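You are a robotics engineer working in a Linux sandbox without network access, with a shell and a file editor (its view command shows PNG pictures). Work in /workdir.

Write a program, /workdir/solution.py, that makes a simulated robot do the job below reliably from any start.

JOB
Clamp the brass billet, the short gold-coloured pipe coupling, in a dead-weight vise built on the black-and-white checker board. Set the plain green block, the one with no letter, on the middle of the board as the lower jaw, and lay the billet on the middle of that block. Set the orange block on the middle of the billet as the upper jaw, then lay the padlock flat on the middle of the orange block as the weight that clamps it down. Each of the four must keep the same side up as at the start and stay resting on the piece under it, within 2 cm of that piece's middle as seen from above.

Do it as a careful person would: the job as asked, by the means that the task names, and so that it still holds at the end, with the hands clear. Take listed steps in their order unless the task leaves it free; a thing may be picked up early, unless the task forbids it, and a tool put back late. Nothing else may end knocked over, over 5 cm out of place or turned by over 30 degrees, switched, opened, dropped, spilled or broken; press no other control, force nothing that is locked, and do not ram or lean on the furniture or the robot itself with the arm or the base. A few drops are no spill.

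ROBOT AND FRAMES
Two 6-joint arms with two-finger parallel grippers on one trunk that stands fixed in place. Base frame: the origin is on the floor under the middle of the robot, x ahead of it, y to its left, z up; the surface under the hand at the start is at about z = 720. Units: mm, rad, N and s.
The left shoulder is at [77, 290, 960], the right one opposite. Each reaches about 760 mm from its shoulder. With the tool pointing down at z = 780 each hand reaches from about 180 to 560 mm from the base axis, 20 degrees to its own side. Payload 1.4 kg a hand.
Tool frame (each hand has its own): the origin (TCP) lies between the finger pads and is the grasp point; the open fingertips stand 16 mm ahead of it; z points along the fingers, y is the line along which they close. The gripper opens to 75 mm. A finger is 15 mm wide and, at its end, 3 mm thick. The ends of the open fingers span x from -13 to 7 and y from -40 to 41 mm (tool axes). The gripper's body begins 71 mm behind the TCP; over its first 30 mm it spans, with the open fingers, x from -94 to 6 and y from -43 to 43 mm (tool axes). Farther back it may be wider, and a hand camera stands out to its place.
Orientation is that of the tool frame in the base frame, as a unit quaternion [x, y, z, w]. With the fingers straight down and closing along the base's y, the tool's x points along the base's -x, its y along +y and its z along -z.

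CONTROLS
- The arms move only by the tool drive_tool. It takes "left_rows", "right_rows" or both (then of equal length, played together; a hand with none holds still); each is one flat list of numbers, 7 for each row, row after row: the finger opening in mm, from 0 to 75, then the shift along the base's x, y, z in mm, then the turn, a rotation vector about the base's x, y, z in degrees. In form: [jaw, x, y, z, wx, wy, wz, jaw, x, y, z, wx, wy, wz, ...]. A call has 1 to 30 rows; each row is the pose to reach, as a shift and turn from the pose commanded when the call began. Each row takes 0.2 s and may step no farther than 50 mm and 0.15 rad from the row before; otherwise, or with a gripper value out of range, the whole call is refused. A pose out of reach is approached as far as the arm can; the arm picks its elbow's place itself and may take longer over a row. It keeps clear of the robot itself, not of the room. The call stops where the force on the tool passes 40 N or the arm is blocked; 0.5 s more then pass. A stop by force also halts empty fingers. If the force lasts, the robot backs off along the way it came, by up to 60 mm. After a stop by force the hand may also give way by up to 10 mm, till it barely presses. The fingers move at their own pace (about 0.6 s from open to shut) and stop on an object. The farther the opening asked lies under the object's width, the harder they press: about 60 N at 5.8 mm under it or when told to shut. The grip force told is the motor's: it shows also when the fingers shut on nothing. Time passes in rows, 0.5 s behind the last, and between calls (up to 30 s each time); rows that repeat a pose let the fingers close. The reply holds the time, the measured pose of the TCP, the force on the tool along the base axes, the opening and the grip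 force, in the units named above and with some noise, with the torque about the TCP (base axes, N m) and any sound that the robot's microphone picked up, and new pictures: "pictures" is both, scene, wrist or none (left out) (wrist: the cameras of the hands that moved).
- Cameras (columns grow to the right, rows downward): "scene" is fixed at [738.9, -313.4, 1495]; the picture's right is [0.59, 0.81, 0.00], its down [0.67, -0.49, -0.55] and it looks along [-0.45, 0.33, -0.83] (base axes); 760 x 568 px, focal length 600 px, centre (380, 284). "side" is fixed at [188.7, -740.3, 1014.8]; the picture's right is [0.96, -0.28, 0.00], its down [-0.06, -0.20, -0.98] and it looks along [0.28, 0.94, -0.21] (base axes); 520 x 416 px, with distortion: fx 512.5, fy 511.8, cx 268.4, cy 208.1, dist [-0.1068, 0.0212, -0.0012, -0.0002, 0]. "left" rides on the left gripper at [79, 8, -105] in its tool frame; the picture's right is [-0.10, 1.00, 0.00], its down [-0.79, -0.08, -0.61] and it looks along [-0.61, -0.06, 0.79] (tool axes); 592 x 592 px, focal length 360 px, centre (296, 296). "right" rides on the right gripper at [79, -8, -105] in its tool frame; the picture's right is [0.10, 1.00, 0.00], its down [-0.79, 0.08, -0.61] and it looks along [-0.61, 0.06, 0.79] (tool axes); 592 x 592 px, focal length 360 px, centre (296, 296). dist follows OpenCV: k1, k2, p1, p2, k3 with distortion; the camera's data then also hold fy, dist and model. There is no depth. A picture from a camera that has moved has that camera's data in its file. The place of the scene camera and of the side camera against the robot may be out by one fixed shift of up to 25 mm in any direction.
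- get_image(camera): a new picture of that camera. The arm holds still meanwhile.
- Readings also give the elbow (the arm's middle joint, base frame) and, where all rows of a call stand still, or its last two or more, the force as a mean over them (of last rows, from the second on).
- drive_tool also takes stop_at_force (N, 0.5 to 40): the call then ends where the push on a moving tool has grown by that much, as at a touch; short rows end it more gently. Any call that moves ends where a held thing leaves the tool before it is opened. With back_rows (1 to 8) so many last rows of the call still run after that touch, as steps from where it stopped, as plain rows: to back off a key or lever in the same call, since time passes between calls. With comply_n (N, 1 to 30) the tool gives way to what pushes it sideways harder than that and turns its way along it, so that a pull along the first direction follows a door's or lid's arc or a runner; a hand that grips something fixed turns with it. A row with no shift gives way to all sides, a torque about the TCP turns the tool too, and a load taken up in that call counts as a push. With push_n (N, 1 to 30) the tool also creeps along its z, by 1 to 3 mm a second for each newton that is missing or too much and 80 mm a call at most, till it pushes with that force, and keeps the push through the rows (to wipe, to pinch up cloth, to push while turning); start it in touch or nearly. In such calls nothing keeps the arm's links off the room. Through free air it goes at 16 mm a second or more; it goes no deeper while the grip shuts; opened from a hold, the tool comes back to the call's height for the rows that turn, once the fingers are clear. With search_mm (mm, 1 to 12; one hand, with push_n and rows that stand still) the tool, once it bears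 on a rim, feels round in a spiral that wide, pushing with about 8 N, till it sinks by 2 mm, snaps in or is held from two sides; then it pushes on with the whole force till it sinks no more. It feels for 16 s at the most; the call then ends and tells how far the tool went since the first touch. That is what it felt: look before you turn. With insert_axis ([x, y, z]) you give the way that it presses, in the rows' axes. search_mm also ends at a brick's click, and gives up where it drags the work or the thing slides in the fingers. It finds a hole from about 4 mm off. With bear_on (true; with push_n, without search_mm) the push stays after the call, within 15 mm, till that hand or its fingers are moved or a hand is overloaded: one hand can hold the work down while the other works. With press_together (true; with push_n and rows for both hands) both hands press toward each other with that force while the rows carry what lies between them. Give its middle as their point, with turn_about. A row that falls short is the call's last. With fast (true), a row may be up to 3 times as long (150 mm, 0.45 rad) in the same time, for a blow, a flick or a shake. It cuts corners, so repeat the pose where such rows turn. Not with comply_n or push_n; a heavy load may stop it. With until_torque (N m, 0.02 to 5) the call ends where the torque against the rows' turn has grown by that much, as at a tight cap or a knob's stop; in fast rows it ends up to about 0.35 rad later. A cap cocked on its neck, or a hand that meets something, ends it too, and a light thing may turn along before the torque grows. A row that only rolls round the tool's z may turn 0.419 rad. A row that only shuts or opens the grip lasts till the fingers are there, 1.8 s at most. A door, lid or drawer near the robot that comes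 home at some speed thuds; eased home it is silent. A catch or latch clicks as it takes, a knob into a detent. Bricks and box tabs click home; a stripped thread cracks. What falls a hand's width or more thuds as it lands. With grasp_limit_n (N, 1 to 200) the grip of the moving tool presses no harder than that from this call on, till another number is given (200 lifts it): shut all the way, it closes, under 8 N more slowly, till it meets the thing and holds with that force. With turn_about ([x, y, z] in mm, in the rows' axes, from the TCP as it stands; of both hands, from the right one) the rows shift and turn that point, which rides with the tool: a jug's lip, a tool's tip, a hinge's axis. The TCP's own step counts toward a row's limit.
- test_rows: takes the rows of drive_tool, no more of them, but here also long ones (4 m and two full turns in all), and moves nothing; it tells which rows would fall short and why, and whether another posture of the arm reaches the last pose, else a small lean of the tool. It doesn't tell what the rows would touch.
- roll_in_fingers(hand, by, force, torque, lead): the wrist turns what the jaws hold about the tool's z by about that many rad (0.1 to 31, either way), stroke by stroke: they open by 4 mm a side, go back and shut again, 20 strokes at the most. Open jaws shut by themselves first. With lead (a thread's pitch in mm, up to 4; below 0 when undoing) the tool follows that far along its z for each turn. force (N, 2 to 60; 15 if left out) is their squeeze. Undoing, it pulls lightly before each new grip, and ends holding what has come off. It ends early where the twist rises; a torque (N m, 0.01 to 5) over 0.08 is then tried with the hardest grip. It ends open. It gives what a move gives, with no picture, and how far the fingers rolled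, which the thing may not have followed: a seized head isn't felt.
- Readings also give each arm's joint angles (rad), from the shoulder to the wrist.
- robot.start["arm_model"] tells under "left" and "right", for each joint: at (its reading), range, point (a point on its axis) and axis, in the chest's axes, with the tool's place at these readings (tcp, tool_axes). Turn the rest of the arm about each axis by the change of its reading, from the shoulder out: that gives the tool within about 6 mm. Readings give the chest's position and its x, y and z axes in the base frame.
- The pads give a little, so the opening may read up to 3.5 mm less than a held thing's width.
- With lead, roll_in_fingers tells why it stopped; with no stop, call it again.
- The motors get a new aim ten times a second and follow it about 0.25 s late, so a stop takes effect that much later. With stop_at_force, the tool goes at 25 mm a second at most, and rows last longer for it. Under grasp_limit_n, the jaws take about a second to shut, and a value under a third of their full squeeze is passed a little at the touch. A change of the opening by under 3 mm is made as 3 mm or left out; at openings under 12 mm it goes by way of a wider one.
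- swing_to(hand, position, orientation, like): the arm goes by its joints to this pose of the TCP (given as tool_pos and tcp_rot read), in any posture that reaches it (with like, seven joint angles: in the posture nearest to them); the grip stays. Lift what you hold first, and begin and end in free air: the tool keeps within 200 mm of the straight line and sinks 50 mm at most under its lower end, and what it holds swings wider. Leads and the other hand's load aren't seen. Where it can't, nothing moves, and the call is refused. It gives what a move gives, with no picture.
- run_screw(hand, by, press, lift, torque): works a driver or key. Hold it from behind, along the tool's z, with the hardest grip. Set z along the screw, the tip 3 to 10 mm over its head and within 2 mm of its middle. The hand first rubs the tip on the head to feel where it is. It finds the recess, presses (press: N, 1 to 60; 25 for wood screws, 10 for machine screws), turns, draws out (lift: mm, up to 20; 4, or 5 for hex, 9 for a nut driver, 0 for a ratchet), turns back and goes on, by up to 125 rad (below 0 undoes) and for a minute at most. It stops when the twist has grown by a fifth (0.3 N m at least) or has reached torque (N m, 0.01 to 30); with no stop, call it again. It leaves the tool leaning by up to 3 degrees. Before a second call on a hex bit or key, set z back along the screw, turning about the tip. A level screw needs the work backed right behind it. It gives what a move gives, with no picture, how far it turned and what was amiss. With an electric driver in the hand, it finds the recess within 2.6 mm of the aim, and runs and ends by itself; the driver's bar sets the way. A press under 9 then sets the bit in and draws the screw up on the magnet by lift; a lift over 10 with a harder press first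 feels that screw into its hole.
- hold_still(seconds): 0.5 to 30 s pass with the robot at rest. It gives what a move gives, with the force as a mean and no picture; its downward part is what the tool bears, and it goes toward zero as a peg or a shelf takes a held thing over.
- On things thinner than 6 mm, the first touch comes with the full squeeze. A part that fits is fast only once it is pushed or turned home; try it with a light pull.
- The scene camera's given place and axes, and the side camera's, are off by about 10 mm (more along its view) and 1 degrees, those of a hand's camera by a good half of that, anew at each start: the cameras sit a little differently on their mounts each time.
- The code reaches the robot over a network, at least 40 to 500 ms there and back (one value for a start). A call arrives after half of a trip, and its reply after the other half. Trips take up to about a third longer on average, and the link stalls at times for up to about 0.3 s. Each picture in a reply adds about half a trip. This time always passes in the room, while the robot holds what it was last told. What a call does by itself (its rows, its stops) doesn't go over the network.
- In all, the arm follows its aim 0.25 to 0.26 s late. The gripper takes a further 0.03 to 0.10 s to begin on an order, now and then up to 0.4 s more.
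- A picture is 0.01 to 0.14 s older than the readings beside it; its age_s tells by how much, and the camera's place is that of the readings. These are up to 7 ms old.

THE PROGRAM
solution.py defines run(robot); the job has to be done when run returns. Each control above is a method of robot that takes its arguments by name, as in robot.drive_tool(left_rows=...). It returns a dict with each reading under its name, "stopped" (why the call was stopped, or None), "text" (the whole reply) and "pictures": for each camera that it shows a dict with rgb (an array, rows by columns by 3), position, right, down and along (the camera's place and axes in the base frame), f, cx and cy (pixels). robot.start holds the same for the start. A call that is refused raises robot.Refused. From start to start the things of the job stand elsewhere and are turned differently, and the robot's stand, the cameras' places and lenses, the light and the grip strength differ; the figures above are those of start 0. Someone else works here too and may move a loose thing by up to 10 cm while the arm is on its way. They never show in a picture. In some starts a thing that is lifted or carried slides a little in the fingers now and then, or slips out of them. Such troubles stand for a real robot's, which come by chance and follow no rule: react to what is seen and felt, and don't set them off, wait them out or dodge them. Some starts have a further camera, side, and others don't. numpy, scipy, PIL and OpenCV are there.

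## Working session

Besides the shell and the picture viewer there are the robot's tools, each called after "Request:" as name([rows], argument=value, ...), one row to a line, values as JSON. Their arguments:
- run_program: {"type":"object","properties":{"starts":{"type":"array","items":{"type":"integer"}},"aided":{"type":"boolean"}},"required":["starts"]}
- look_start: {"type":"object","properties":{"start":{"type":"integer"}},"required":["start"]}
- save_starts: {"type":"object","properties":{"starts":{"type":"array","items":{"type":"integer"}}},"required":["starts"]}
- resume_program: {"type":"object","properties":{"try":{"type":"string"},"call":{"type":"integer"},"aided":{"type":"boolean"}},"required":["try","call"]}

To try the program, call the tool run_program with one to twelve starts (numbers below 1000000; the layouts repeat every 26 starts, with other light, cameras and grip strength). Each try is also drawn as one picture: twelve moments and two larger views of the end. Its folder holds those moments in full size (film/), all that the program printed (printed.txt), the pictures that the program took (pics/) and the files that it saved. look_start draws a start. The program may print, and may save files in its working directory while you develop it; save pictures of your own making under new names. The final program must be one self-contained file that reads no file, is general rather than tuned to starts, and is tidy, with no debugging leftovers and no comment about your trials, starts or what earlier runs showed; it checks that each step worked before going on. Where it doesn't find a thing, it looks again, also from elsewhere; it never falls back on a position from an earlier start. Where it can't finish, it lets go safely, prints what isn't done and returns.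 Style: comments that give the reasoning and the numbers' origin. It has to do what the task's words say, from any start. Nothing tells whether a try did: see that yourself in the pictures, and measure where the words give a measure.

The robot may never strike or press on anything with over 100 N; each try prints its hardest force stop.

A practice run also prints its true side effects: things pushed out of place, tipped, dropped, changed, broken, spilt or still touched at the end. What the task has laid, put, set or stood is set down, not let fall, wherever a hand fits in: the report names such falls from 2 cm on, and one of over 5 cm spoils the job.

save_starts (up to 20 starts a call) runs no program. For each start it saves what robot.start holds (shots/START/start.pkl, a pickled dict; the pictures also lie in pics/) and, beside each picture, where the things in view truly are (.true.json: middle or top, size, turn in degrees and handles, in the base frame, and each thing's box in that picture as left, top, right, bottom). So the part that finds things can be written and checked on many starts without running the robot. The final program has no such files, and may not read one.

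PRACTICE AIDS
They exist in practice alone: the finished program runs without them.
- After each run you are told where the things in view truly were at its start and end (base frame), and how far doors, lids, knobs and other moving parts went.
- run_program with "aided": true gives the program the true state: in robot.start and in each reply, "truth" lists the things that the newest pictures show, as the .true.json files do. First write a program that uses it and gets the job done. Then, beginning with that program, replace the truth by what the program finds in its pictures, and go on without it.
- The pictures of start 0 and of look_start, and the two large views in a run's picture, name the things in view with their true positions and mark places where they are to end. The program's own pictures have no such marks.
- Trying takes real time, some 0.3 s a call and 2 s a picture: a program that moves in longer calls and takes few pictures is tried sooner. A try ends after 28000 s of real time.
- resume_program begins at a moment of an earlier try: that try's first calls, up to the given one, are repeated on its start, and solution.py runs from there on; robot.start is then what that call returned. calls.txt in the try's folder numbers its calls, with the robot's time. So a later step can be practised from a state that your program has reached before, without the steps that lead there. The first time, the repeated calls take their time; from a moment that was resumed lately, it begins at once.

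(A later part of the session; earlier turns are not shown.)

```bash
cd /workdir && sed -n 420,900p solution.py
```

```text
    def levers(self, q):
        """The lever, in m, that a weight at the tool has about each joint."""
        T, points, axes = self.chain(q)
        return np.sum(np.cross(UP, T[:3, 3] - points) * axes, axis=1) / 1000

    def error(self, q, errors):
        """True minus read joint angles. The sag goes with the lever, and is given for one of 0.5 m."""
        return errors[:6] + np.r_[0, errors[6:9], 0, 0] * self.levers(q) / 0.5

    def stand(self, errors):
        return pose(self.points[0], (errors[9], errors[10], 0)) @ pose(-self.points[0])

    def true_pose(self, q, errors):
        return self.stand(errors) @ self.chain(q + self.error(q, errors))[0]

    def read(self, reply):
        self.reading = pose(reply[self.side + "_tool_pos"], Rotation.from_quat(reply[self.side + "_tcp_rot"]).as_matrix())
        q = np.array(reply[self.side + "_joint angles"])[self.JOINTS]
        finer = self.solve(self.reading, q)
        self.q = (q if finer is None else finer) - self.PLAY * self.lead
        self.opening = reply[self.side + "_opening"]
        self.grip_force = reply[self.side + "_finger_force"]

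    @property
    def tool(self):
        return self.true_pose(self.q, self.errors)

    def drive(self, commands, jaws):
        """Send poses in the motors' terms, 30 rows to a call. Tells whether all were run through."""
        for k in range(0, len(commands), 30):
            rows = []
            for T, jaw in zip(commands[k:k + 30], jaws[k:k + 30]):
                step = difference(T, self.command)
                rows += [float(x) for x in (jaw, *step[:3], *step[3:] / DEG)]
            reply = self.robot.drive_tool(**{self.side + "_rows": rows}, pictures="none")
            self.read(reply)
            self.command, self.jaw = T, jaw
            if reply["stopped"] or "out of reach" in reply["text"]:
                self.command, self.lead = self.reading, np.zeros(6)
                return False
        return True

    def follow(self, path, pace=28.0):
        """Move through these poses at up to pace mm a row, each joint led by its lag. Ends about 1.5 mm off."""
        q = self.q + self.error(self.q, self.errors)
        commands = []
        for T in timed([self.tool] + list(path), pace):
            ahead = self.solve(inv(self.stand(self.errors)) @ T, q)
            if ahead is None:
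                raise Trouble("a pose is out of reach")
            self.lead = np.clip(self.lead + 2 * (ahead - q) / self.LEAST, -1, 1)
            q = ahead
            wanted = q - self.error(q, self.errors)
            droop = self.load * self.levers(q) / self.STIFFNESS
            commands.append(self.chain(wanted + self.bias + (self.LAG + self.PLAY) * self.lead - droop)[0])
        commands = within_row_limits([self.command] + commands) + commands[-1:]
        if not self.drive(commands, [self.jaw] * len(commands)):
            raise Trouble(f"the {self.side} arm was stopped")
        # Most of a miss is chance, so only a quarter is made up for in the next move.
        self.bias += 0.25 * np.clip(wanted - self.q, -DEG, DEG)

    def set_jaw(self, *openings, load=0.0):
        """Go through these openings, a row each, and wait for the fingers. They then hold this load, in N.

        The command first comes back to where the arm is. Else the jolt of gripping or letting go
        would let the hand creep after it, and a fingertip might land on the stack and drag it.
        """
        self.load = load
        jaws = [self.jaw] * 2 + list(openings) + [openings[-1]] * 2
        if not self.drive([self.reading] * len(jaws), jaws):
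            raise Trouble(f"the {self.side} gripper was stopped")

    def picture(self):
        """A picture after a still row, so that the arm is at rest and the readings fit it."""
        reply = self.robot.drive_tool(**{self.side + "_rows": [float(self.jaw)] + [0.0] * 6}, pictures="wrist")
        self.read(reply)
        return reply["pictures"][self.side]

    def look(self):
        return self.view(self.picture(), self.q)

    def view(self, picture, q):
        T = self.true_pose(q, self.errors)
        return View(picture, T @ self.mount, [apply(T, part) for part in finger_parts(self.opening) + [PALM]])

    def find_mount(self, pictures):
        """Correct the camera's place on the hand (some 5 mm off) by the open fingers' outline."""
        fits = [fit(View(picture, self.mount), [("dark", finger_parts(75.0))], np.eye(4),
                    [5, 5, 5] + [0.5 * DEG] * 3, [PALM + [4, 0, 8]], reach=40) for picture in pictures]
        steps = [difference(f.T, np.eye(4)) for f in fits if f.match > 0.7]
        if not steps:
            raise Trouble(f"the {self.side} camera does not show its fingers clearly")
        self.mount = inv(moved(np.eye(4), np.median(steps, axis=0))) @ self.mount


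def camera_pose(picture):
    return pose(picture["position"], nearest_rotation(np.array([picture[k] for k in ("right", "down", "along")]).T))


def between(A, B, share):
    return moved(A, difference(B, A) * share)


def span(A, B):
    """Length of a move in mm; a radian counts as 300 mm, which is the ratio of a row's limits."""
    step = difference(B, A)
    return max(np.linalg.norm(step[:3]), 300 * np.linalg.norm(step[3:]))


def timed(path, pace):
    """One pose a row along the path, starting and ending slowly so that the soft arm doesn't swing."""
    run = np.r_[0, np.cumsum([span(A, B) + 1e-6 for A, B in zip(path, path[1:])])]
    for count in itertools.count(1):
        k = np.arange(count)
        speeds = np.minimum(pace, np.minimum(5 * 2.0 ** np.minimum(k, 5), 1.5 * 2.0 ** np.minimum(k[::-1], 5)))
        if speeds.sum() >= run[-1]:
            break
    places = np.interp(np.cumsum(speeds) / speeds.sum() * run[-1], run, np.arange(len(path)))
    legs = np.minimum(places.astype(int), len(path) - 2)
    return [between(path[leg], path[leg + 1], place - leg) for leg, place in zip(legs, places)]


def within_row_limits(poses):
    """The poses after the first, with more put in where a step would be too long for a row."""
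    rows = []
    for A, B in zip(poses, poses[1:]):
        count = int(span(A, B) // 42) + 1
        rows += [between(A, B, (k + 1) / count) for k in range(count)]
    return rows


# ---------------------------------------------------------------- the board, and calibration on it

BOARD_SIZE = np.array([130.0, 100.0, 10.0])
BOARD_TOP = TABLE + BOARD_SIZE[2]
# Inner corners of the 8 x 6 squares of 14 mm that its label names. The pattern's middle is within
# 3 mm of the board's, and is taken for it.
BOARD_CORNERS = np.array([[14.0 * x, 14.0 * y, 0] for y in range(-2, 3) for x in range(-3, 4)])


def find_board(view, hiders=()):
    """The board's pose (of its top's middle), or None, by matching the pattern in a plan view of 2 mm a pixel.

    hiders are convex parts that cover some of it.
    """
    x, y = np.meshgrid(np.arange(240.0, 760, 2), np.arange(-460.0, 460, 2))
    grid = np.dstack([x, y, np.full_like(x, BOARD_TOP)])
    pixels = view.project(grid)
    seen = (view.within(pixels) & (sample(view.cover(view.fingers + list(hiders), 4), pixels) == 0)).astype(np.float32)
    plan = sample(view.grey, pixels) / view.white
    ink = np.clip((cv2.blur(plan, (14, 14)) - plan) / 0.12, -1, 1) * seen
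    u, v = np.meshgrid(*[np.arange(-72.0, 73, 2)] * 2)
    best, board = 0.05, None   # the merit of a true match with a quarter of the pattern in view
    for yaw in np.arange(0, 180, 3) * DEG:
        a, b = u * np.cos(yaw) + v * np.sin(yaw), v * np.cos(yaw) - u * np.sin(yaw)
        pattern = np.sin(a * np.pi / 14) * np.sin(b * np.pi / 14) * (np.abs(a) < 56) * (np.abs(b) < 42)
        pattern /= np.abs(pattern).sum()
        score = cv2.filter2D(ink, -1, pattern, borderType=cv2.BORDER_CONSTANT)
        shown = cv2.filter2D(seen, -1, np.abs(pattern), borderType=cv2.BORDER_CONSTANT)
        # The squares in view agree to over 0.9 in a true match, and to about 0.7 in one that is a square off.
        _, merit, _, (col, row) = cv2.minMaxLoc(score - 0.75 * shown)
        if merit > best:
            best, board = merit, level(grid[row, col], yaw)
    return board


def in_work_area(points):
    """Whether points lie where either hand could get at them."""
    return (points[..., 0] > 230) & (points[..., 0] < 720) & (np.abs(points[..., 1]) < 480)


def board_in_camera(view):
    """Pose of the pattern's middle in the camera's frame, z out of its face; None unless all of it shows."""
    big = cv2.resize(view.grey.astype(np.uint8), None, fx=2, fy=2, interpolation=cv2.INTER_CUBIC)
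    found, corners = cv2.findChessboardCornersSB(big, (7, 5), flags=cv2.CALIB_CB_ACCURACY)
    if not found:
        return None
    corners = (corners.reshape(-1, 2) + 0.5) / 2 - 0.5
    K = np.array([[view.f, 0, view.centre[0]], [0, view.f, view.centre[1]], [0, 0, 1]])
    _, turn, shift = cv2.solvePnP(BOARD_CORNERS, corners, K, None, flags=cv2.SOLVEPNP_IPPE)
    _, turn, shift = cv2.solvePnP(BOARD_CORNERS, corners, K, None, turn, shift, True)
    if np.abs(cv2.projectPoints(BOARD_CORNERS, turn, shift, K, None)[0][:, 0] - corners).max() > 1.0:
        return None
    T = pose(shift[:, 0], turn[:, 0])
    return T if T[:3, 2] @ T[:3, 3] < 0 else T @ pose(turn=(np.pi, 0, 0))


def fit_arm_errors(arms, sights):
    """Joint errors that make all sights (arm, read angles, board in camera) show one level board.

    Gives each arm's errors, the board's pose, and each sight's misfit in standard deviations.
    """
    def misfits(x):
        board, out = level([x[0], x[1], BOARD_TOP], x[2]), []
        for arm, q, seen in sights:
            k = 3 + 14 * arms.index(arm)
            T = arm.true_pose(q, x[k:k + 11]) @ arm.mount @ pose(turn=x[k + 11:k + 14]) @ seen
            # The joints' play leaves about 1 mm and 0.2 degrees. The pattern looks alike half turned.
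            out.append(np.r_[T[:3, 3] - board[:3, 3], np.r_[T[:2, 2], wrap(yaw_of(T) - x[2], np.pi)] / (0.2 * DEG)])
        return np.array(out)

    arm, q, seen = sights[0]
    first = arm.true_pose(q, arm.errors) @ arm.mount @ seen
    spread = np.tile(np.r_[[2.5] * 6, [1.0] * 5, [0.3] * 3] * DEG, len(arms))
    x = least_squares(lambda x: np.r_[misfits(x).ravel(), x[3:] / spread],
                      np.r_[first[:2, 3], yaw_of(first), 0 * spread], x_scale=np.r_[10, 10, DEG, spread]).x
    return x[3:].reshape(-1, 14), level([x[0], x[1], BOARD_TOP], x[2]), np.sqrt(np.mean(misfits(x) ** 2, axis=1))


def aimed(arm, point, yaw, elevation, distance, off_tool=16 * DEG):
    """Tool pose whose camera sees the point from this heading, elevation and distance.

    The line of sight is off_tool from the tool's z: 16 degrees is well clear of the fingertips (at 31).
    """
    T = pose(turn=tool_axes(yaw, np.pi / 2 - elevation - off_tool))
    sight = np.r_[np.cos(elevation) * np.array([np.cos(yaw), np.sin(yaw)]), -np.sin(elevation)]
    return moved(T, np.asarray(point) - distance * sight - apply(T, arm.mount[:3, 3]))


def calibration_poses(arm, middle):
    """Poses above the bins' rims that look at the board, with joint angles as different as can be.

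    The first six come in the order of the wrist's roll, which keeps the way short; four are spare.
    """
    options = []
    for turn, elevation, distance in itertools.product((-35, -18, 0, 18, 35), (40, 50, 60, 70), (260, 320, 400)):
        T = aimed(arm, middle, arm.heading(middle) + turn * DEG, elevation * DEG, distance)
        q = arm.posture(T) if T[2, 3] > 900 and T[0, 3] > 280 else None
        if q is not None:
            options.append((T, q))
    chosen = options[len(options) // 2:][:1]
    while 0 < len(chosen) < 10:
        chosen.append(max(options, key=lambda option: min(np.linalg.norm(option[1] - q) for _, q in chosen)))
    return [T for T, q in sorted(chosen[:6], key=lambda option: option[1][5]) + chosen[6:]]


# ---------------------------------------------------------------- what stands where

# The bins behind the board, triangulated in the hand cameras' pictures: their rims' height, and how far their walls lean out.
BIN_RIM, BIN_LEAN = 841.0, 25 * DEG
NEAR = 280.0      # an outline's size tells its distance to about 1 %, which within this range beats the arm's model


def height_doubt(distance):
    """How far, in mm, a picture from this distance may correct the height of a thing."""
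    return 4.0 if distance < NEAR else 0.5


def faces(points):
    """The planes (normal, offset) that bound the points' convex hull."""
    return np.unique(ConvexHull(points).equations.round(4), axis=0)


def skin(part):
    """Points on the surface of a convex part, under a centimetre apart."""
    points = []
    for a, b, c in part[ConvexHull(part).simplices]:
        n = int(max(np.linalg.norm([a - b, b - c, c - a], axis=1)) // 8) + 1
        points += [a + (b - a) * i / n + (c - a) * j / n for i in range(n + 1) for j in range(n + 1 - i)]
    points = np.array(points)
    return np.r_[part, points[np.unique(np.round(points / 8), axis=0, return_index=True)[1]]]


# The left finger with the plate at its base, when shut.
FINGER_SKIN = np.concatenate([skin(part) for part in finger_parts(0.0)[:2] + [box_corners((-92, 0, -65), (6.5, 20, -53))]])
# The gripper's body, the wrist, the camera's stalk and the camera.
HAND_SKIN = np.concatenate([skin(box_corners(low, high)) for low, high in [
    ((-94, -43, -125), (6, 43, -65)), ((-120, -55, -215), (6, 55, -125)),
    ((6, -15, -130), (80, 15, -95)), ((62, -24, -140), (100, 24, -95))]])
# The space in front of the trunk and the shoulders, where the arm refuses to take its hand.
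TRUNK = [faces(box_corners((0, -500, 760), (x, 500, z))) for x, z in ((165, 935), (130, 1005))]


def hand_skin(opening):
    finger = FINGER_SKIN + [0, opening / 2, 0]
    return np.r_[HAND_SKIN, finger, finger * [1, -1, 1]]


def clearance(points, obstacles):
    """Least distance from the points to the obstacles; near their corners it errs on the low side."""
    return min(((points @ planes[:, :3].T + planes[:, 3]).max(axis=1).min() for planes in obstacles), default=1e3)


class Table:
    """What is known of the things on the table, kept up to date from the hand cameras' pictures."""

    def __init__(self):
        self.board = None
        self.bins = []
        self.places = {}    # piece -> pose
        self.stack = []     # the pieces that have been seen to sit right, from the board up
        self.seen = set()   # the pieces, and "board", that the latest picture showed clearly
        self.lost_at = {}   # piece -> the point where it was last
        self.spots = []     # where things have stood, so that the table is known to be there

    def map_bins(self, view):
        """The bins' blue-grey insides are seen through their rims, which gives the rims' outlines."""
        mask = (view.masks["bin"] > 0.5) & (view.cover(view.fingers, 8) == 0)
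        mask = cv2.morphologyEx(mask.astype(np.uint8), cv2.MORPH_OPEN, np.ones((7, 7), np.uint8))
        for contour in cv2.findContours(mask, cv2.RETR_EXTERNAL, cv2.CHAIN_APPROX_NONE)[0]:
            rim = view.on_plane(contour[:, 0], BIN_RIM)
            rim = rim[np.linalg.norm(rim[:, :2], axis=1) < 1000]
            if len(rim) > 150 and cv2.contourArea(contour) > 2500:
                corners = cv2.approxPolyDP(cv2.convexHull(rim[:, :2].astype(np.float32)), 3, True)[:, 0]
                ways = np.r_[faces(corners)[:, :2], np.array([[-1, -1], [-1, 1]]) / np.sqrt(2)]
                # The walls, the top, and bevels between them, all 5 mm out for the map's error.
                normals = np.array([UP] + [np.r_[way * np.cos(a), np.sin(a)] for way in ways for a in (-BIN_LEAN, 0, 45 * DEG)])
                self.bins.append(np.c_[normals, -(rim @ normals.T).max(axis=0) - 5])

    def obstacles(self, without=(), above=0):
        """The trunk, the bins, and the things that rise over the given height, as lists of planes."""
        boxes = [apply(T, piece.box) for piece, T in self.places.items() if piece not in without]
        if self.board is not None:
            boxes.append(apply(self.board, box_corners(BOARD_SIZE * [-0.5, -0.5, -1], BOARD_SIZE * [0.5, 0.5, 0])))
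        return [faces(box) for box in boxes if box[:, 2].max() > above + 7] + self.bins + TRUNK

    def hiders(self, view, pieces=(), T=None):
        """What may hide these pieces at T: the fingers, and other pieces nearer to the camera."""
        def distance(P):
            return np.inf if P is None else np.linalg.norm(P[:3, 3] - view.camera[:3, 3])
        return view.fingers + [apply(P, piece.box) for piece, P in self.places.items()
                               if piece not in pieces and distance(P) < distance(T)]

    def seat(self):
        """The point on which the next piece has to be centred."""
        if not self.stack:
            return self.board[:3, 3].copy()
        top = self.places[self.stack[-1]][:3, 3] + UP * self.stack[-1].height / 2
        if BILLET in self.stack:
            # The billet's upper flat is the narrow support, so all above it is balanced over its axis.
            billet = level(self.places[BILLET][:3, 3], yaw_of(self.places[BILLET]))
            return apply(billet, apply(inv(billet), top) * [0, 1, 1])
        return top

    def due(self):
        """The piece whose turn it is, or None."""
        return next((piece for piece in PIECES if piece not in self.stack), None)

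    def offset(self, piece):
        """How far the piece is beside the seat as a share of its leeway, and how far its underside is above it.

        The leeway is 12 mm of the 20 allowed, and 6 mm across the billet, whose flat is 15 mm wide.
        """
        step = self.places[piece][:3, 3] - UP * piece.height / 2 - self.seat()
        if BILLET in self.stack:
            step = step @ level(0, yaw_of(self.places[BILLET]))[:3, :3] * [2, 1, 1]
        return np.linalg.norm(step[:2]) / 12, step[2]

    def on_seat(self, piece):
        aside, gap = self.offset(piece)
        return aside < 1 and abs(gap) < 7

    def centred(self, piece):
        """Whether the middle of its outline is within 2 cm of the middle of what is under it, less 2 mm for error."""
        if piece is GREEN and "board" not in self.seen:
            return True   # only one picture of both would tell more than is known already
        under = self.board if piece is GREEN else self.places[PIECES[PIECES.index(piece) - 1]]
        return np.linalg.norm(apply(self.places[piece], piece.box.mean(axis=0))[:2] - under[:2, 3]) < 18

    def forget(self, piece):
        if piece in self.places:
            self.lost_at[piece] = self.places.pop(piece)[:3, 3]
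        self.stack = list(itertools.takewhile(lambda other: other is not piece, self.stack))

    def free_spots(self, piece):
        """Points on the table with room for the piece. The table is convex, so it is there between known spots."""
        obstacles = self.obstacles([piece])
        spots = [np.r_[a + (b - a) * share, TABLE] for a, b in itertools.combinations(self.spots, 2) for share in (0, 0.35, 0.65, 1)]
        return [spot for spot in np.unique(np.round(spots), axis=0) if clearance(spot[None], obstacles) > 55]

    def piles(self, held):
        """The pieces in groups that rest on one another, each from the bottom up."""
        def bears(under, piece):
            step = self.places[piece][:3, 3] - self.places[under][:3, 3]
            return np.linalg.norm(step[:2]) < 25 and abs(step[2] - (under.height + piece.height) / 2) < 8

        piles = []
        for piece in sorted(self.places.keys() - {held}, key=lambda piece: self.places[piece][2, 3]):
            pile = next((pile for pile in piles if bears(pile[-1], piece)), None)
            if pile:
                pile.append(piece)
            else:
                piles.append([piece])
        return piles

    def update(self, view, held=None):
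        """Follow the things in this picture, forget those that have left their place, and look for the lost."""
        self.seen = set()
        piles = self.piles(held)
        for pile in piles:
            self.track(view, pile)
        for pile in piles:
            for k, piece in enumerate(pile):
                if not self.seen.isdisjoint(pile[k:]):
                    self.seen.add(piece)   # what bears a piece that is seen at its height is there too, hidden or not
                elif self.is_gone(view, piece):
                    self.forget(piece)
        for piece in PIECES:
            if piece not in self.seen and piece not in self.stack + [held]:
                self.search(view, piece)
        if self.stack and self.seen.isdisjoint(self.stack):
            # A piece on top that was not where it was thought to be has spoilt the fit, and is now known.
            self.track(view, self.stack)
        if not self.stack or self.stack == PIECES:
            board = find_board(view, self.hiders(view))
            if board is not None:
                self.board = board
                self.seen.add("board")

    def track(self, view, pile):
        """Fit pieces that rest on one another: first as one body, then each at the height that this gives it."""
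        base = self.places[pile[0]]
        base, relative = level(base[:3, 3], yaw_of(base)), []
        for k, piece in enumerate(pile):
            T = inv(base) @ self.places[piece]
            height = sum(other.height for other in pile[:k]) + (piece.height - pile[0].height) / 2
            relative.append(level([T[0, 3], T[1, 3], height], yaw_of(T)))
        distance = np.linalg.norm(base[:3, 3] - view.camera[:3, 3])
        whole = refit(view, [(piece.material, piece.at(T)) for piece, T in zip(pile, relative)], base,
                      [8, 8, height_doubt(distance), 0.5 * DEG, 0.5 * DEG, 6 * DEG],
                      # Seen from another posture, a thing seems up to a centimetre off.
                      self.hiders(view, pile, base), max(12 * view.f / distance, 10))
        if not whole.found(0.65 if len(pile) == 1 else 0.5):
            return
        self.places.update({piece: whole.T @ T for piece, T in zip(pile, relative)})
        for piece in pile:
            T = self.places[piece]
            single = whole if len(pile) == 1 else refit(view, [piece.shape], T, [3, 3, 0.05, 0.1 * DEG, 0.1 * DEG, 4 * DEG],
                                                        self.hiders(view, [piece], T), 10)
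            if single.found(0.65):
                self.seen.add(piece)
                if single.seen > 0.5 and distance < NEAR:
                    self.places[piece] = single.T

    def is_gone(self, view, piece):
        """Whether most of the piece's place is in view and yet shows hardly any of its colour."""
        T = self.places[piece]
        if not view.within(view.project(T[:3, 3]), 10):
            return False
        whole = view.cover(piece.at(T)) > 0
        shown = whole & (view.cover(self.hiders(view, [piece], T), 3) == 0)
        return shown.sum() > 0.6 * whole.sum() > 0 and np.mean(view.masks[piece.material][shown] > 0.4) < 0.2

    def search(self, view, piece):
        """Fit the piece to each patch of its colour, resting on the table, the board or another piece."""
        # From afar the billet may pass for the padlock's body, though not the other way round.
        taken = view.fingers + (BILLET.at(self.places[BILLET]) if piece is PADLOCK and BILLET in self.places else [])
        mask = ((view.masks[piece.material] > 0.4) & (view.cover(taken, 3) == 0)).astype(np.uint8)
        mask = cv2.morphologyEx(mask, cv2.MORPH_OPEN, np.ones((2, 2), np.uint8))
        count, _, stats, middles = cv2.connectedComponentsWithStats(
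            cv2.morphologyEx(mask, cv2.MORPH_CLOSE, np.ones((7, 7), np.uint8)))
        supports = [(TABLE, np.zeros(2), np.inf), (BOARD_TOP, self.board[:2, 3], 75)]
        supports += [(T[2, 3] + other.height / 2, T[:2, 3], 30) for other, T in self.places.items()]
        fits = []
        for k, (height, middle, radius) in itertools.product(range(1, count), supports):
            spot = view.on_plane(middles[k], height + piece.height / 2)
            if (stats[k, cv2.CC_STAT_AREA] > 150 and in_work_area(spot) and np.linalg.norm(spot[:2] - middle) < radius
                    and clearance(spot[None], self.bins) > 0):
                for yaw in np.arange(0, piece.period, 22.5 * DEG):
                    T = level(spot, yaw)
                    doubt = height_doubt(np.linalg.norm(spot - view.camera[:3, 3]))
                    fits.append(fit(view, [piece.shape], T, [10, 10, doubt, 0.5 * DEG, 0.5 * DEG, 15 * DEG],
                                    self.hiders(view, [piece], T)))
        best = max(fits, key=lambda f: f.seen * f.match, default=None)
        # The right shape meets 0.6 to 1 of its outline, the other brass one about 0.3.
        if best is not None and best.seen * best.match > 0.55:
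            T = turned_to_shackle(view, best.T) if piece is PADLOCK else best.T
            if T is not None:
                for other, P in list(self.places.items()):
                    if other not in self.seen and np.all(np.abs(P[:3, 3] - T[:3, 3]) < (20, 20, 12)):
                        self.forget(other)   # two things are not in one place
                self.places[piece] = T
                self.seen.add(piece)


def turned_to_shackle(view, T):
    """Of the padlock body's four quarter turns, the one with the shackle's edges all along its arc, or None."""
    grey = cv2.GaussianBlur(view.grey / view.white, (0, 0), 0.8)
    size = int(7 * view.f / np.linalg.norm(T[:3, 3] - view.camera[:3, 3])) | 1
    busy = cv2.morphologyEx(grey, cv2.MORPH_GRADIENT, np.ones((size, size), np.uint8))
```

```bash
cd /workdir && sed -n 900,1401p solution.py
```

```text
    busy = cv2.morphologyEx(grey, cv2.MORPH_GRADIENT, np.ones((size, size), np.uint8))
    busy[view.cover(PADLOCK.at(T) + view.fingers, size // 2 + 1) > 0] = 0
    body = PADLOCK.parts[0].mean(axis=0)
    turns = [T @ pose(body, UP * k * np.pi / 2) @ pose(-body) for k in range(4)]
    arcs = [view.project(apply(P, SHACKLE)) for P in turns]
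    scores = [np.median(sample(busy, arc) * view.within(arc)) for arc in arcs]
    second, first = np.sort(scores)[-2:]
    return turns[np.argmax(scores)] if first > max(0.2, 1.5 * second) else None


# ---------------------------------------------------------------- choosing grips and ways

BACK = 75.0   # a grip begins and ends this far back along the fingers, where the camera sees the whole piece


def backed(T, distance):
    return T @ pose((0, 0, -distance))


def heading_of(T):
    return np.arctan2(-T[0, 1], T[1, 1])


class Grip:
    """How the fingers take a piece: squarely, from about this heading, tipped by tilt, and short of its middle by so much."""

    def __init__(self, piece, heading, tilt, short):
        self.piece, self.heading, self.tilt, self.short = piece, heading, tilt, short

    def tool_at(self, T):
        """The tool's pose for the piece at T.

        The fingers end 2 mm and a tenth of its height above its underside, so that they touch
        neither the table nor the stack. Their lowest corner is at x = 6.5, z = 16.
        """
        heading = self.heading + wrap(yaw_of(T) - self.heading, self.piece.period)
        point = apply(level(T[:3, 3], heading), [-self.short, 0, 0])
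        beyond = (0.4 * self.piece.height - 2 - 6.5 * np.sin(self.tilt)) / np.cos(self.tilt)
        return backed(pose(point, tool_axes(heading, self.tilt)), 16 - beyond)


def rate(arm, T, piece, obstacles, needed=3):
    """How awkward it is to take or leave the piece with the tool at T, and the opening for that.

    It is out of the question with less than the needed room, in mm, round the hand.
    """
    if abs(wrap(heading_of(T) - arm.heading(T[:3, 3]))) > 95 * DEG:
        return np.inf, None
    postures = [arm.posture(P) for P in (T, moved(T, UP * 25), backed(T, BACK))]
    if any(q is None for q in postures):
        return np.inf, None
    q = postures[0]
    strain = (max(0, 1.1 - q[2]) / 0.15) ** 2 + ((q[4] - np.pi / 2) / (40 * DEG)) ** 2 + (q[5] / (60 * DEG)) ** 2
    options = []
    for extra, opening in enumerate((75.0, piece.width + 14)):
        room = min(clearance(apply(backed(T, d), hand_skin(opening)), obstacles) for d in (0, 25, 50, BACK))
        options.append((strain + extra + (max(0, 25 - room) / 6) ** 2 if room > needed else np.inf, opening))
    return min(options)


def best_put(arm, table, piece, in_hand, point, needed=-3):
    """(cost, the piece's yaw, opening) for setting the piece down on the point.

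    The obstacles' outlines err on the large side, so a plan that had room isn't given up for a few mm.
    """
    obstacles, options = table.obstacles([piece], above=point[2]), []
    for yaw in np.arange(0, 360, 15) * DEG:
        cost, opening = rate(arm, level(point + UP * piece.height / 2, yaw) @ inv(in_hand), piece, obstacles, needed)
        options.append((cost, yaw, opening))
    return min(options, key=lambda option: option[0])


def plan_move(arms, table, piece, T, point):
    """The best (arm, grip, opening) to take the piece from T to the point, and its pose there; or None twice.

    The piece has to stay level, so the tool keeps its tilt. The farther out, the more tilt
    it needs; at about 20 degrees the camera sees best, and beyond 45 it would touch the table.
    A grip through the balance point is best, but one short of it keeps the hand off a bin's rim.
    """
    obstacles = table.obstacles([piece], above=T[2, 3] - piece.height / 2)
    takes = []
    for arm, tilt, turn, short in itertools.product(arms, np.arange(10, 46, 5) * DEG, np.arange(0, 6.2, piece.period),
                                                    (0, -piece.box[:, 0].min() / 2)):
        grip = Grip(piece, yaw_of(T) + turn, tilt, short)
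        cost, opening = rate(arm, grip.tool_at(T), piece, obstacles)
        takes.append((cost + ((tilt / DEG - 20) / 10) ** 2 + 5 * (short > 0), (arm, grip, opening)))
    least, best = np.inf, (None, None)
    for cost, (arm, grip, opening) in sorted(takes, key=lambda option: option[0]):
        if cost < least:
            more, yaw, _ = best_put(arm, table, piece, inv(grip.tool_at(T)) @ T, point, needed=3)
            if cost + more < least:
                least, best = cost + more, ((arm, grip, opening), level(point + UP * piece.height / 2, yaw))
    return best


def plan_way(arm, goal, points, obstacles):
    """The shortest way to the goal that keeps these points (in the tool frame) 15 mm clear, or nearly so."""
    def room(T):
        placed = apply(T, points)
        return min(clearance(placed, obstacles), placed[:, 2].min() - TABLE + 5)

    def detours(T):
        home = np.r_[arm.base - T[:2, 3], 0] / np.linalg.norm(arm.base - T[:2, 3])
        poses = [moved(T, home * back + UP * up) for back in (0, 60, 130) for up in (0, 25, 60, 120)]
        return [T] + [P for P in poses[1:] if arm.posture(P) is not None]

    def length(way):
        return sum(span(A, B) for A, B in zip(way, way[1:]))

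    start = arm.tool
    needed = min(5, room(start) - 1, room(goal) - 1)
    least, best = np.inf, None
    for way in sorted(([start, A, B, goal] for A in detours(start) for B in detours(goal)), key=length):
        cost = length(way)
        for A, B in zip(way, way[1:]):
            count = int(span(A, B) // 12) + 1
            for k in range(count):
                if cost < least:
                    gap = room(between(A, B, (k + 0.5) / count))
                    cost += np.inf if gap < needed else span(A, B) / count * (max(0, 15 - gap) / 3) ** 2
        if cost < least:
            least, best = cost, way[1:]
    if best is None:
        raise Trouble("there is no clear way")
    return best


# ---------------------------------------------------------------- the job

class Job:
    def __init__(self, robot):
        self.robot = robot
        self.arms = [Arm(robot, "right"), Arm(robot, "left")]
        self.table = Table()
        self.arm = None        # the arm at work; the other one waits aside
        self.held = None       # the piece in its fingers,
        self.in_hand = None    # that piece's pose in the tool frame,
        self.as_taken = None   # the same before any sliding,
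        self.put_tries = 0     # and how often it has been offered to the stack
        self.calibrated = self.surveyed = False
        self.sought = set()

    # ---- moving and looking

    def go(self, arm, goal):
        if arm is not self.arm:
            self.park()
            self.arm = arm
        points = hand_skin(arm.opening)
        if self.held:
            points = np.r_[points, apply(self.in_hand, skin(self.held.box))]
        arm.follow(plan_way(arm, goal, points, self.table.obstacles([self.held])), pace=18 if self.held else 28)

    def park(self):
        if self.arm:
            self.go(self.arm, pose([240, 1.25 * self.arm.base[1], 960], tool_axes(0, 10 * DEG)))
            self.arm = None

    def look(self):
        """Take a picture with the working hand, and bring all that is known up to date."""
        view = self.arm.look()
        if self.held:
            self.find_in_hand(view)
        self.table.update(view, self.held)
        return view

    def grips(self):
        """Whether the fingers press on something as wide as the held piece."""
        return abs(self.arm.opening - self.held.width) < 5 and self.arm.grip_force > 5

    def find_in_hand(self, view):
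        """Between the pads, a piece can only sink, and turn about the line of closing. Mostly it does neither."""
        tool, piece = self.arm.tool, self.held
        if not self.grips():
            raise Trouble(f"the fingers do not hold the {piece.name}")

        def attempt(sunk, turn, give, reach):
            guess = moved(tool @ self.in_hand, np.r_[-UP * sunk, tool[:3, 1] * turn * DEG])
            # The fingers hide its sides, so the picture tells little about its distance: that is kept as taken.
            spread = [0.5 if turn else 0.03, 1, give, 0.5 * DEG, (5 if turn else 0.1) * DEG, 0.5 * DEG]
            return fit(view, [piece.shape], guess, spread, view.fingers, reach, level(0, heading_of(tool))[:3, :3])

        best = attempt(0, 0, 1, 4)
        if best.edged < 0.85:
            # The billet is held by its ends, and its outline hardly changes as it turns.
            turns = (0,) if piece is BILLET else (0, -12, 12, -24, 24)
            options = [(attempt(sunk, turn, 3, 10), turn) for sunk in range(0, 25, 3) for turn in turns]
            best = max([(best, 0)] + options, key=lambda option: option[0].edged - 0.006 * abs(option[1]))[0]
        if best.edged < 0.45:
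            raise Trouble(f"the {piece.name} is not seen where the fingers should hold it")
        self.in_hand, self.table.places[piece] = inv(tool) @ best.T, best.T

    def survey_poses(self):
        """Poses above the bins' rims: first those that show the bins and the whole table, then others."""
        for x, y, z, yaw, tilt in [(440, 165, 1040, 0, 30), (340, 150, 1010, 0, 3), (300, 60, 960, -20, 5),
                                   (350, 300, 960, 0, 10), (450, 60, 960, -30, 15), (440, 250, 950, -40, 20)]:
            for arm in self.arms:
                side = np.sign(arm.base[1])
                yield arm, pose([x, side * y, z], tool_axes(side * yaw * DEG, tilt * DEG))

    def close_poses(self, point):
        """Clear poses from which a hand, if possible the working one, sees the point from near."""
        obstacles = self.table.obstacles()
        for turn, elevation in [(0, 50), (30, 40), (-30, 40), (0, 30)]:
            for arm in sorted(self.arms, key=lambda arm: arm is not self.arm):
                T = aimed(arm, point, arm.heading(point) + turn * DEG, elevation * DEG, 240)
                if arm.posture(T) is not None and clearance(apply(T, hand_skin(75)), obstacles) > 20:
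                    yield arm, T
                    break

    def locate(self, piece, skip=0):
        """Get a clear look at the piece: where it was last, else all over the table. skip leaves out the first poses."""
        table = self.table
        point = table.places[piece][:3, 3] if piece in table.places else table.lost_at.get(piece)
        poses = itertools.chain([] if point is None else self.close_poses(point), self.survey_poses())
        for k, (arm, T) in enumerate(itertools.islice(poses, skip, None)):
            self.go(arm, T)
            self.look()
            if piece in table.seen:
                return
            if k == 1:
                # Something of its colour may be there, but not as it lay: search afresh.
                table.forget(piece)
        raise Impasse(f"the {piece.name} is not to be seen lying right side up")

    # ---- getting ready

    def board_roughly(self):
        picture = self.robot.get_image(camera="scene")["pictures"]["scene"]
        board = find_board(View(picture, camera_pose(picture)))
        for arm, T in self.survey_poses():
            if board is None:
                self.go(arm, T)
                board = find_board(arm.look())
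        if board is None:
            raise Trouble("the board is not to be seen")
        return board[:3, 3]

    def calibrate(self):
        """The hands lie degrees off their readings. Six looks at the board with each show by how much."""
        for self.arm in self.arms:
            self.park()
        middle, sights = self.board_roughly(), []
        for arm in self.arms:
            pictures, own = [], []
            for T in calibration_poses(arm, middle):
                if len(own) < 6:
                    self.go(arm, T)
                    pictures.append(arm.picture())
                    seen = board_in_camera(arm.view(pictures[-1], arm.q))
                    own += [] if seen is None else [(arm, arm.q, seen)]
            if len(own) < 4:
                raise Trouble(f"the {arm.side} camera does not show the whole board often enough")
            arm.find_mount(pictures)
            sights += own
        errors, board, misfits = fit_arm_errors(self.arms, sights)
        if misfits.max() > 3:
            raise Trouble("the looks at the board disagree")
        for arm, found in zip(self.arms, errors):
            arm.errors, arm.mount = found[:11], arm.mount @ pose(turn=found[11:])
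        self.table.board, self.calibrated = board, True

    def survey(self):
        poses = list(self.survey_poses())
        for k in (1, 3, 0, 2):   # one arm's two poses, then the other's
            self.go(*poses[k])
            view = self.look()
            if k < 2:
                self.table.map_bins(view)
        self.table.spots = [T[:2, 3] for T in [self.table.board, *self.table.places.values()]]
        self.surveyed = True

    # ---- taking and setting down

    def take(self, arm, grip, opening):
        """Bring the fingers round the piece, a look and a step at a time, then grip and lift it."""
        piece = grip.piece
        planned = grip.tool_at(self.table.places[piece])
        self.go(arm, backed(planned, BACK))
        arm.set_jaw(opening)
        clear = (piece.height + 8) / np.cos(grip.tilt)   # so far back, the fingertips are 1 cm over the piece
        for _ in range(8):
            self.look()
            if piece not in self.table.seen:
                raise Trouble(f"the {piece.name} is not where it was")
            T = self.table.places[piece]
            goal = grip.tool_at(T)
            if span(goal, planned) > 25:
                raise Trouble(f"the {piece.name} has moved")
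            ahead, beside, along = apply(inv(goal), arm.tool[:3, 3])
            # The height matters most: it keeps the fingertips off what the piece is set on.
            if max(abs(ahead), abs(beside), abs(along)) < 3 and abs(arm.tool[2, 3] - goal[2, 3]) < 0.6 + 0.06 * piece.height:
                break
            lined_up = along > -clear - 8 and abs(beside) < (opening - piece.width) / 4
            arm.follow([backed(goal, 0 if lined_up or along > -10 else clear)], pace=8)
        else:
            raise Trouble(f"the fingers do not get round the {piece.name}")
        arm.set_jaw(piece.width + 6, piece.width, 0, 0, load=piece.weight)
        self.held, self.put_tries = piece, 0
        # The pads centre and square the piece. In their own plane it stays as it lay, while the hand may creep.
        in_plane = difference(inv(goal) @ arm.tool, np.eye(4)) * [1, 0, 1, 0, 1, 0]
        self.in_hand = self.as_taken = inv(goal @ moved(np.eye(4), in_plane)) @ level(T[:3, 3], yaw_of(T))
        self.table.stack = list(itertools.takewhile(lambda other: other is not piece, self.table.stack))
        if not self.grips():
            raise Trouble(f"the fingers have missed the {piece.name}")
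        arm.follow([moved(arm.tool, UP * 15)], pace=8)
        self.look()

    def put(self):
        """Lower the held piece onto the seat, a look and a step at a time, and let go when it bears."""
        arm, piece, table = self.arm, self.held, self.table
        planned = table.seat()
        cost, yaw, opening = best_put(arm, table, piece, self.in_hand, planned)
        if cost == np.inf:
            raise Trouble(f"the {piece.name} cannot be set down as it is held")

        def over(gap):
            return level(table.seat() + UP * (piece.height / 2 + gap), yaw) @ inv(self.in_hand)

        # A second try begins from higher up, which gives a wider view.
        self.go(arm, over(20 if self.put_tries == 1 else 40))
        bearers, touching = table.stack[-1:], False
        for _ in range(14):
            self.look()
            if table.due() is not piece or table.seen.isdisjoint(bearers or ["board"]):
                raise Trouble(f"what should bear the {piece.name} is not where it was")
            if np.linalg.norm(table.seat() - planned) > 25:
                raise Trouble(f"what should bear the {piece.name} has moved")
            bearers = table.stack   # from lower down the top one is partly hidden, and the others vouch for it
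            (aside, gap), lean = table.offset(piece), lean_of(table.places[piece])
            if touching and aside < 0.5 and gap < 4 and lean < 2.5 * DEG:
                return self.release(opening, table.seat()[2])
            # Let go at a slant, it would rock over the edge of the billet's flat even from within its leeway.
            touching = gap < 6 and aside < 0.33 and lean < 1.5 * DEG
            if touching:
                self.touch_down(gap)
            elif gap < 2:
                arm.follow([moved(arm.tool, UP * (6 - gap)), over(7)], pace=5)
            elif aside > 1 or lean > 6 * DEG:
                arm.follow([over(max(gap, 15))], pace=6)
            else:
                arm.follow([over(np.clip(gap / 4, 3.5, 6))], pace=5)
        raise Trouble(f"the {piece.name} does not come to rest over its place")

    def touch_down(self, gap):
        """Go straight down by the gap and a little more, which the soft arm turns into a newton or two."""
        floor = moved(self.arm.tool, -UP * gap)
        self.arm.follow([moved(floor, -UP)], pace=4)
        if self.arm.tool[2, 3] > floor[2, 3] + 1:
            self.arm.follow([moved(floor, -2.5 * UP)], pace=4)

    def set_down(self, spots):
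        """Set the held piece on the first of these spots of the table that is in reach, by touch alone."""
        arm, piece = self.arm, self.held
        # A piece that has turned too far in the fingers to be held level is left to settle by itself.
        for in_hand, spot in itertools.product((self.in_hand, self.as_taken), spots):
            cost, yaw, opening = best_put(arm, self.table, piece, in_hand, spot)
            if cost < np.inf:
                break
        else:
            raise Trouble(f"there is no room to set the {piece.name} down")
        T = level(spot + UP * piece.height / 2, yaw) @ inv(in_hand)
        self.go(arm, moved(T, UP * (TABLE + 20 - apply(T @ self.in_hand, piece.box)[:, 2].min())))
        start = arm.tool
        # The arm is soft: 5 mm behind its aim, it presses with a few newtons.
        for depth in range(6, 45, 3):
            arm.follow([moved(start, -UP * depth)], pace=4)
            if arm.tool[2, 3] - (start[2, 3] - depth) > 5:
                break
        self.release(opening, TABLE)

    def release(self, opening, height):
        """Ease the grip, rise so that the fingertips don't brush what bears the piece, open, and draw back."""
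        arm, piece = self.arm, self.held
        T = arm.tool @ self.in_hand
        self.held, self.table.places[piece] = None, level([T[0, 3], T[1, 3], height + piece.height / 2], yaw_of(T))
        arm.set_jaw(arm.opening + 6)
        arm.follow([moved(arm.tool, UP * 6)], pace=4)
        arm.set_jaw(opening)
        arm.follow([backed(arm.tool, BACK)], pace=10)
        self.look()

    def spots_near(self, piece, point):
        return sorted(self.table.free_spots(piece), key=lambda spot: np.linalg.norm(spot[:2] - point[:2]))

    def shift(self, piece, toward, onward=None):
        """Move the piece to a free spot near this point, from which it can go on to onward. Tells whether a hand could."""
        arms, table, T = self.arms, self.table, self.table.places[piece]
        for spot in self.spots_near(piece, toward)[:12]:
            if np.linalg.norm(spot[:2] - T[:2, 3]) > 40:
                take, there = plan_move(arms, table, piece, T, spot)
                if take and (onward is None or plan_move(arms, table, piece, there, onward)[0]):
                    self.take(*take)
                    self.set_down([spot] + self.spots_near(piece, spot))
                    return True
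        return False

    def fetch(self, piece):
        """Take the piece so that it can be put on the seat, or else make that possible."""
        table, seat = self.table, self.table.seat()
        place = table.places[piece][:3, 3]
        others = [(other, T[:3, 3]) for other, T in table.places.items() if other not in table.stack + [piece]]
        for other, at in sorted(others, key=lambda item: -item[1][2]):
            on_piece = np.linalg.norm(at[:2] - place[:2]) < 40 and at[2] > place[2] + 15
            in_the_way = np.linalg.norm(at[:2] - seat[:2]) < 65 and at[2] + other.height / 2 > seat[2] - 5
            if on_piece or in_the_way:
                if not self.shift(other, at):
                    raise Impasse(f"the {other.name} is in the way, and no hand can get at it")
                return
        take, _ = plan_move(self.arms, table, piece, table.places[piece], seat)
        if take:
            return self.take(*take)
        # Hand it over to the arm nearer to the seat by way of the table, or clear its neighbours away.
        base = min((arm.base for arm in self.arms), key=lambda base: np.linalg.norm(base - seat[:2]))
        moves = [(piece, (base + 2 * seat[:2]) / 3, seat)] + [item for item in others if np.linalg.norm(item[1] - place) < 120]
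        if not any(self.shift(*move) for move in moves):
            self.locate(piece)   # from near, it may turn out to lie better than it seemed
            raise Impasse(f"no hand can get at the {piece.name}")

    # ---- deciding

    def step(self):
        """Do what the state of the table calls for next. Tells whether the vise stands complete."""
        table, piece = self.table, self.table.due()
        lost = [other for other in PIECES if other not in table.places and (other is piece or other not in self.sought)]
        if not self.calibrated:
            self.calibrate()
        elif not self.surveyed:
            self.survey()
        elif self.held and self.held is piece and self.put_tries < 3:
            self.put_tries += 1
            self.put()
        elif self.held:
            # Something is amiss with the stack: free the hand, then check it again from the board up.
            table.stack = []
            self.set_down(self.spots_near(self.held, self.arm.tool[:3, 3]))
        elif lost:
            self.sought.add(lost[0])
            self.locate(lost[0])
            self.sought.remove(lost[0])
        elif piece is None:
            self.locate(PADLOCK)   # a last look, with the hand well clear
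            if not all(map(table.centred, table.stack)):
                self.locate(PADLOCK, skip=1)   # nothing is taken down again on the word of one picture
            table.stack = list(itertools.takewhile(table.centred, table.stack))
            return table.due() is None
        elif not (table.on_seat(piece) and table.centred(piece)):
            self.fetch(piece)
        elif piece in table.seen:
            table.stack.append(piece)
        else:
            self.locate(piece)
        return False

    def recover(self):
        """Get the working hand into free air: still holding its piece, or else open."""
        arm = self.arm
        if arm is None:
            return
        arm.picture()
        if self.held and self.grips():
            with contextlib.suppress(Trouble):
                arm.follow([moved(arm.tool, UP * 12)], pace=6)
            if self.grips():
                return
        if self.held:
            self.table.places[self.held] = arm.tool @ self.in_hand
            self.table.places[self.held][2, 3] = TABLE + self.held.height / 2
            self.table.forget(self.held)
            self.held = None
        if arm.jaw < arm.opening + 1 < 70:
            arm.set_jaw(min(max(arm.opening + 14, 60), 75))
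        if arm.tool[2, 3] < 890 and arm.posture(backed(arm.tool, 50)) is not None:
            arm.follow([backed(arm.tool, 50)], pace=10)
        arm.set_jaw(75)
        if self.surveyed:
            self.look()


def run(robot):
    job = Job(robot)
    done, reason, highest, setbacks = False, "too many steps", 0, 0
    for _ in range(120):
        try:
            done = job.step()
        except (Trouble, robot.Refused) as trouble:
            reason, setbacks = str(trouble), setbacks + getattr(trouble, "weight", 1)
            with contextlib.suppress(Trouble, robot.Refused):
                job.recover()
        if len(job.table.stack) > highest:
            highest, setbacks = len(job.table.stack), 0
        if done or setbacks >= 15:
            break
    with contextlib.suppress(Trouble, robot.Refused):
        if job.held:
            job.set_down(job.spots_near(job.held, job.arm.tool[:3, 3]))
        job.park()
    if done:
        print("The vise stands: green block, billet, orange block, padlock.")
    else:
        left = [piece.name for piece in PIECES if piece not in job.table.stack]
        print(f"Not done: {', '.join(left) or 'the last check'} ({reason}).")
```

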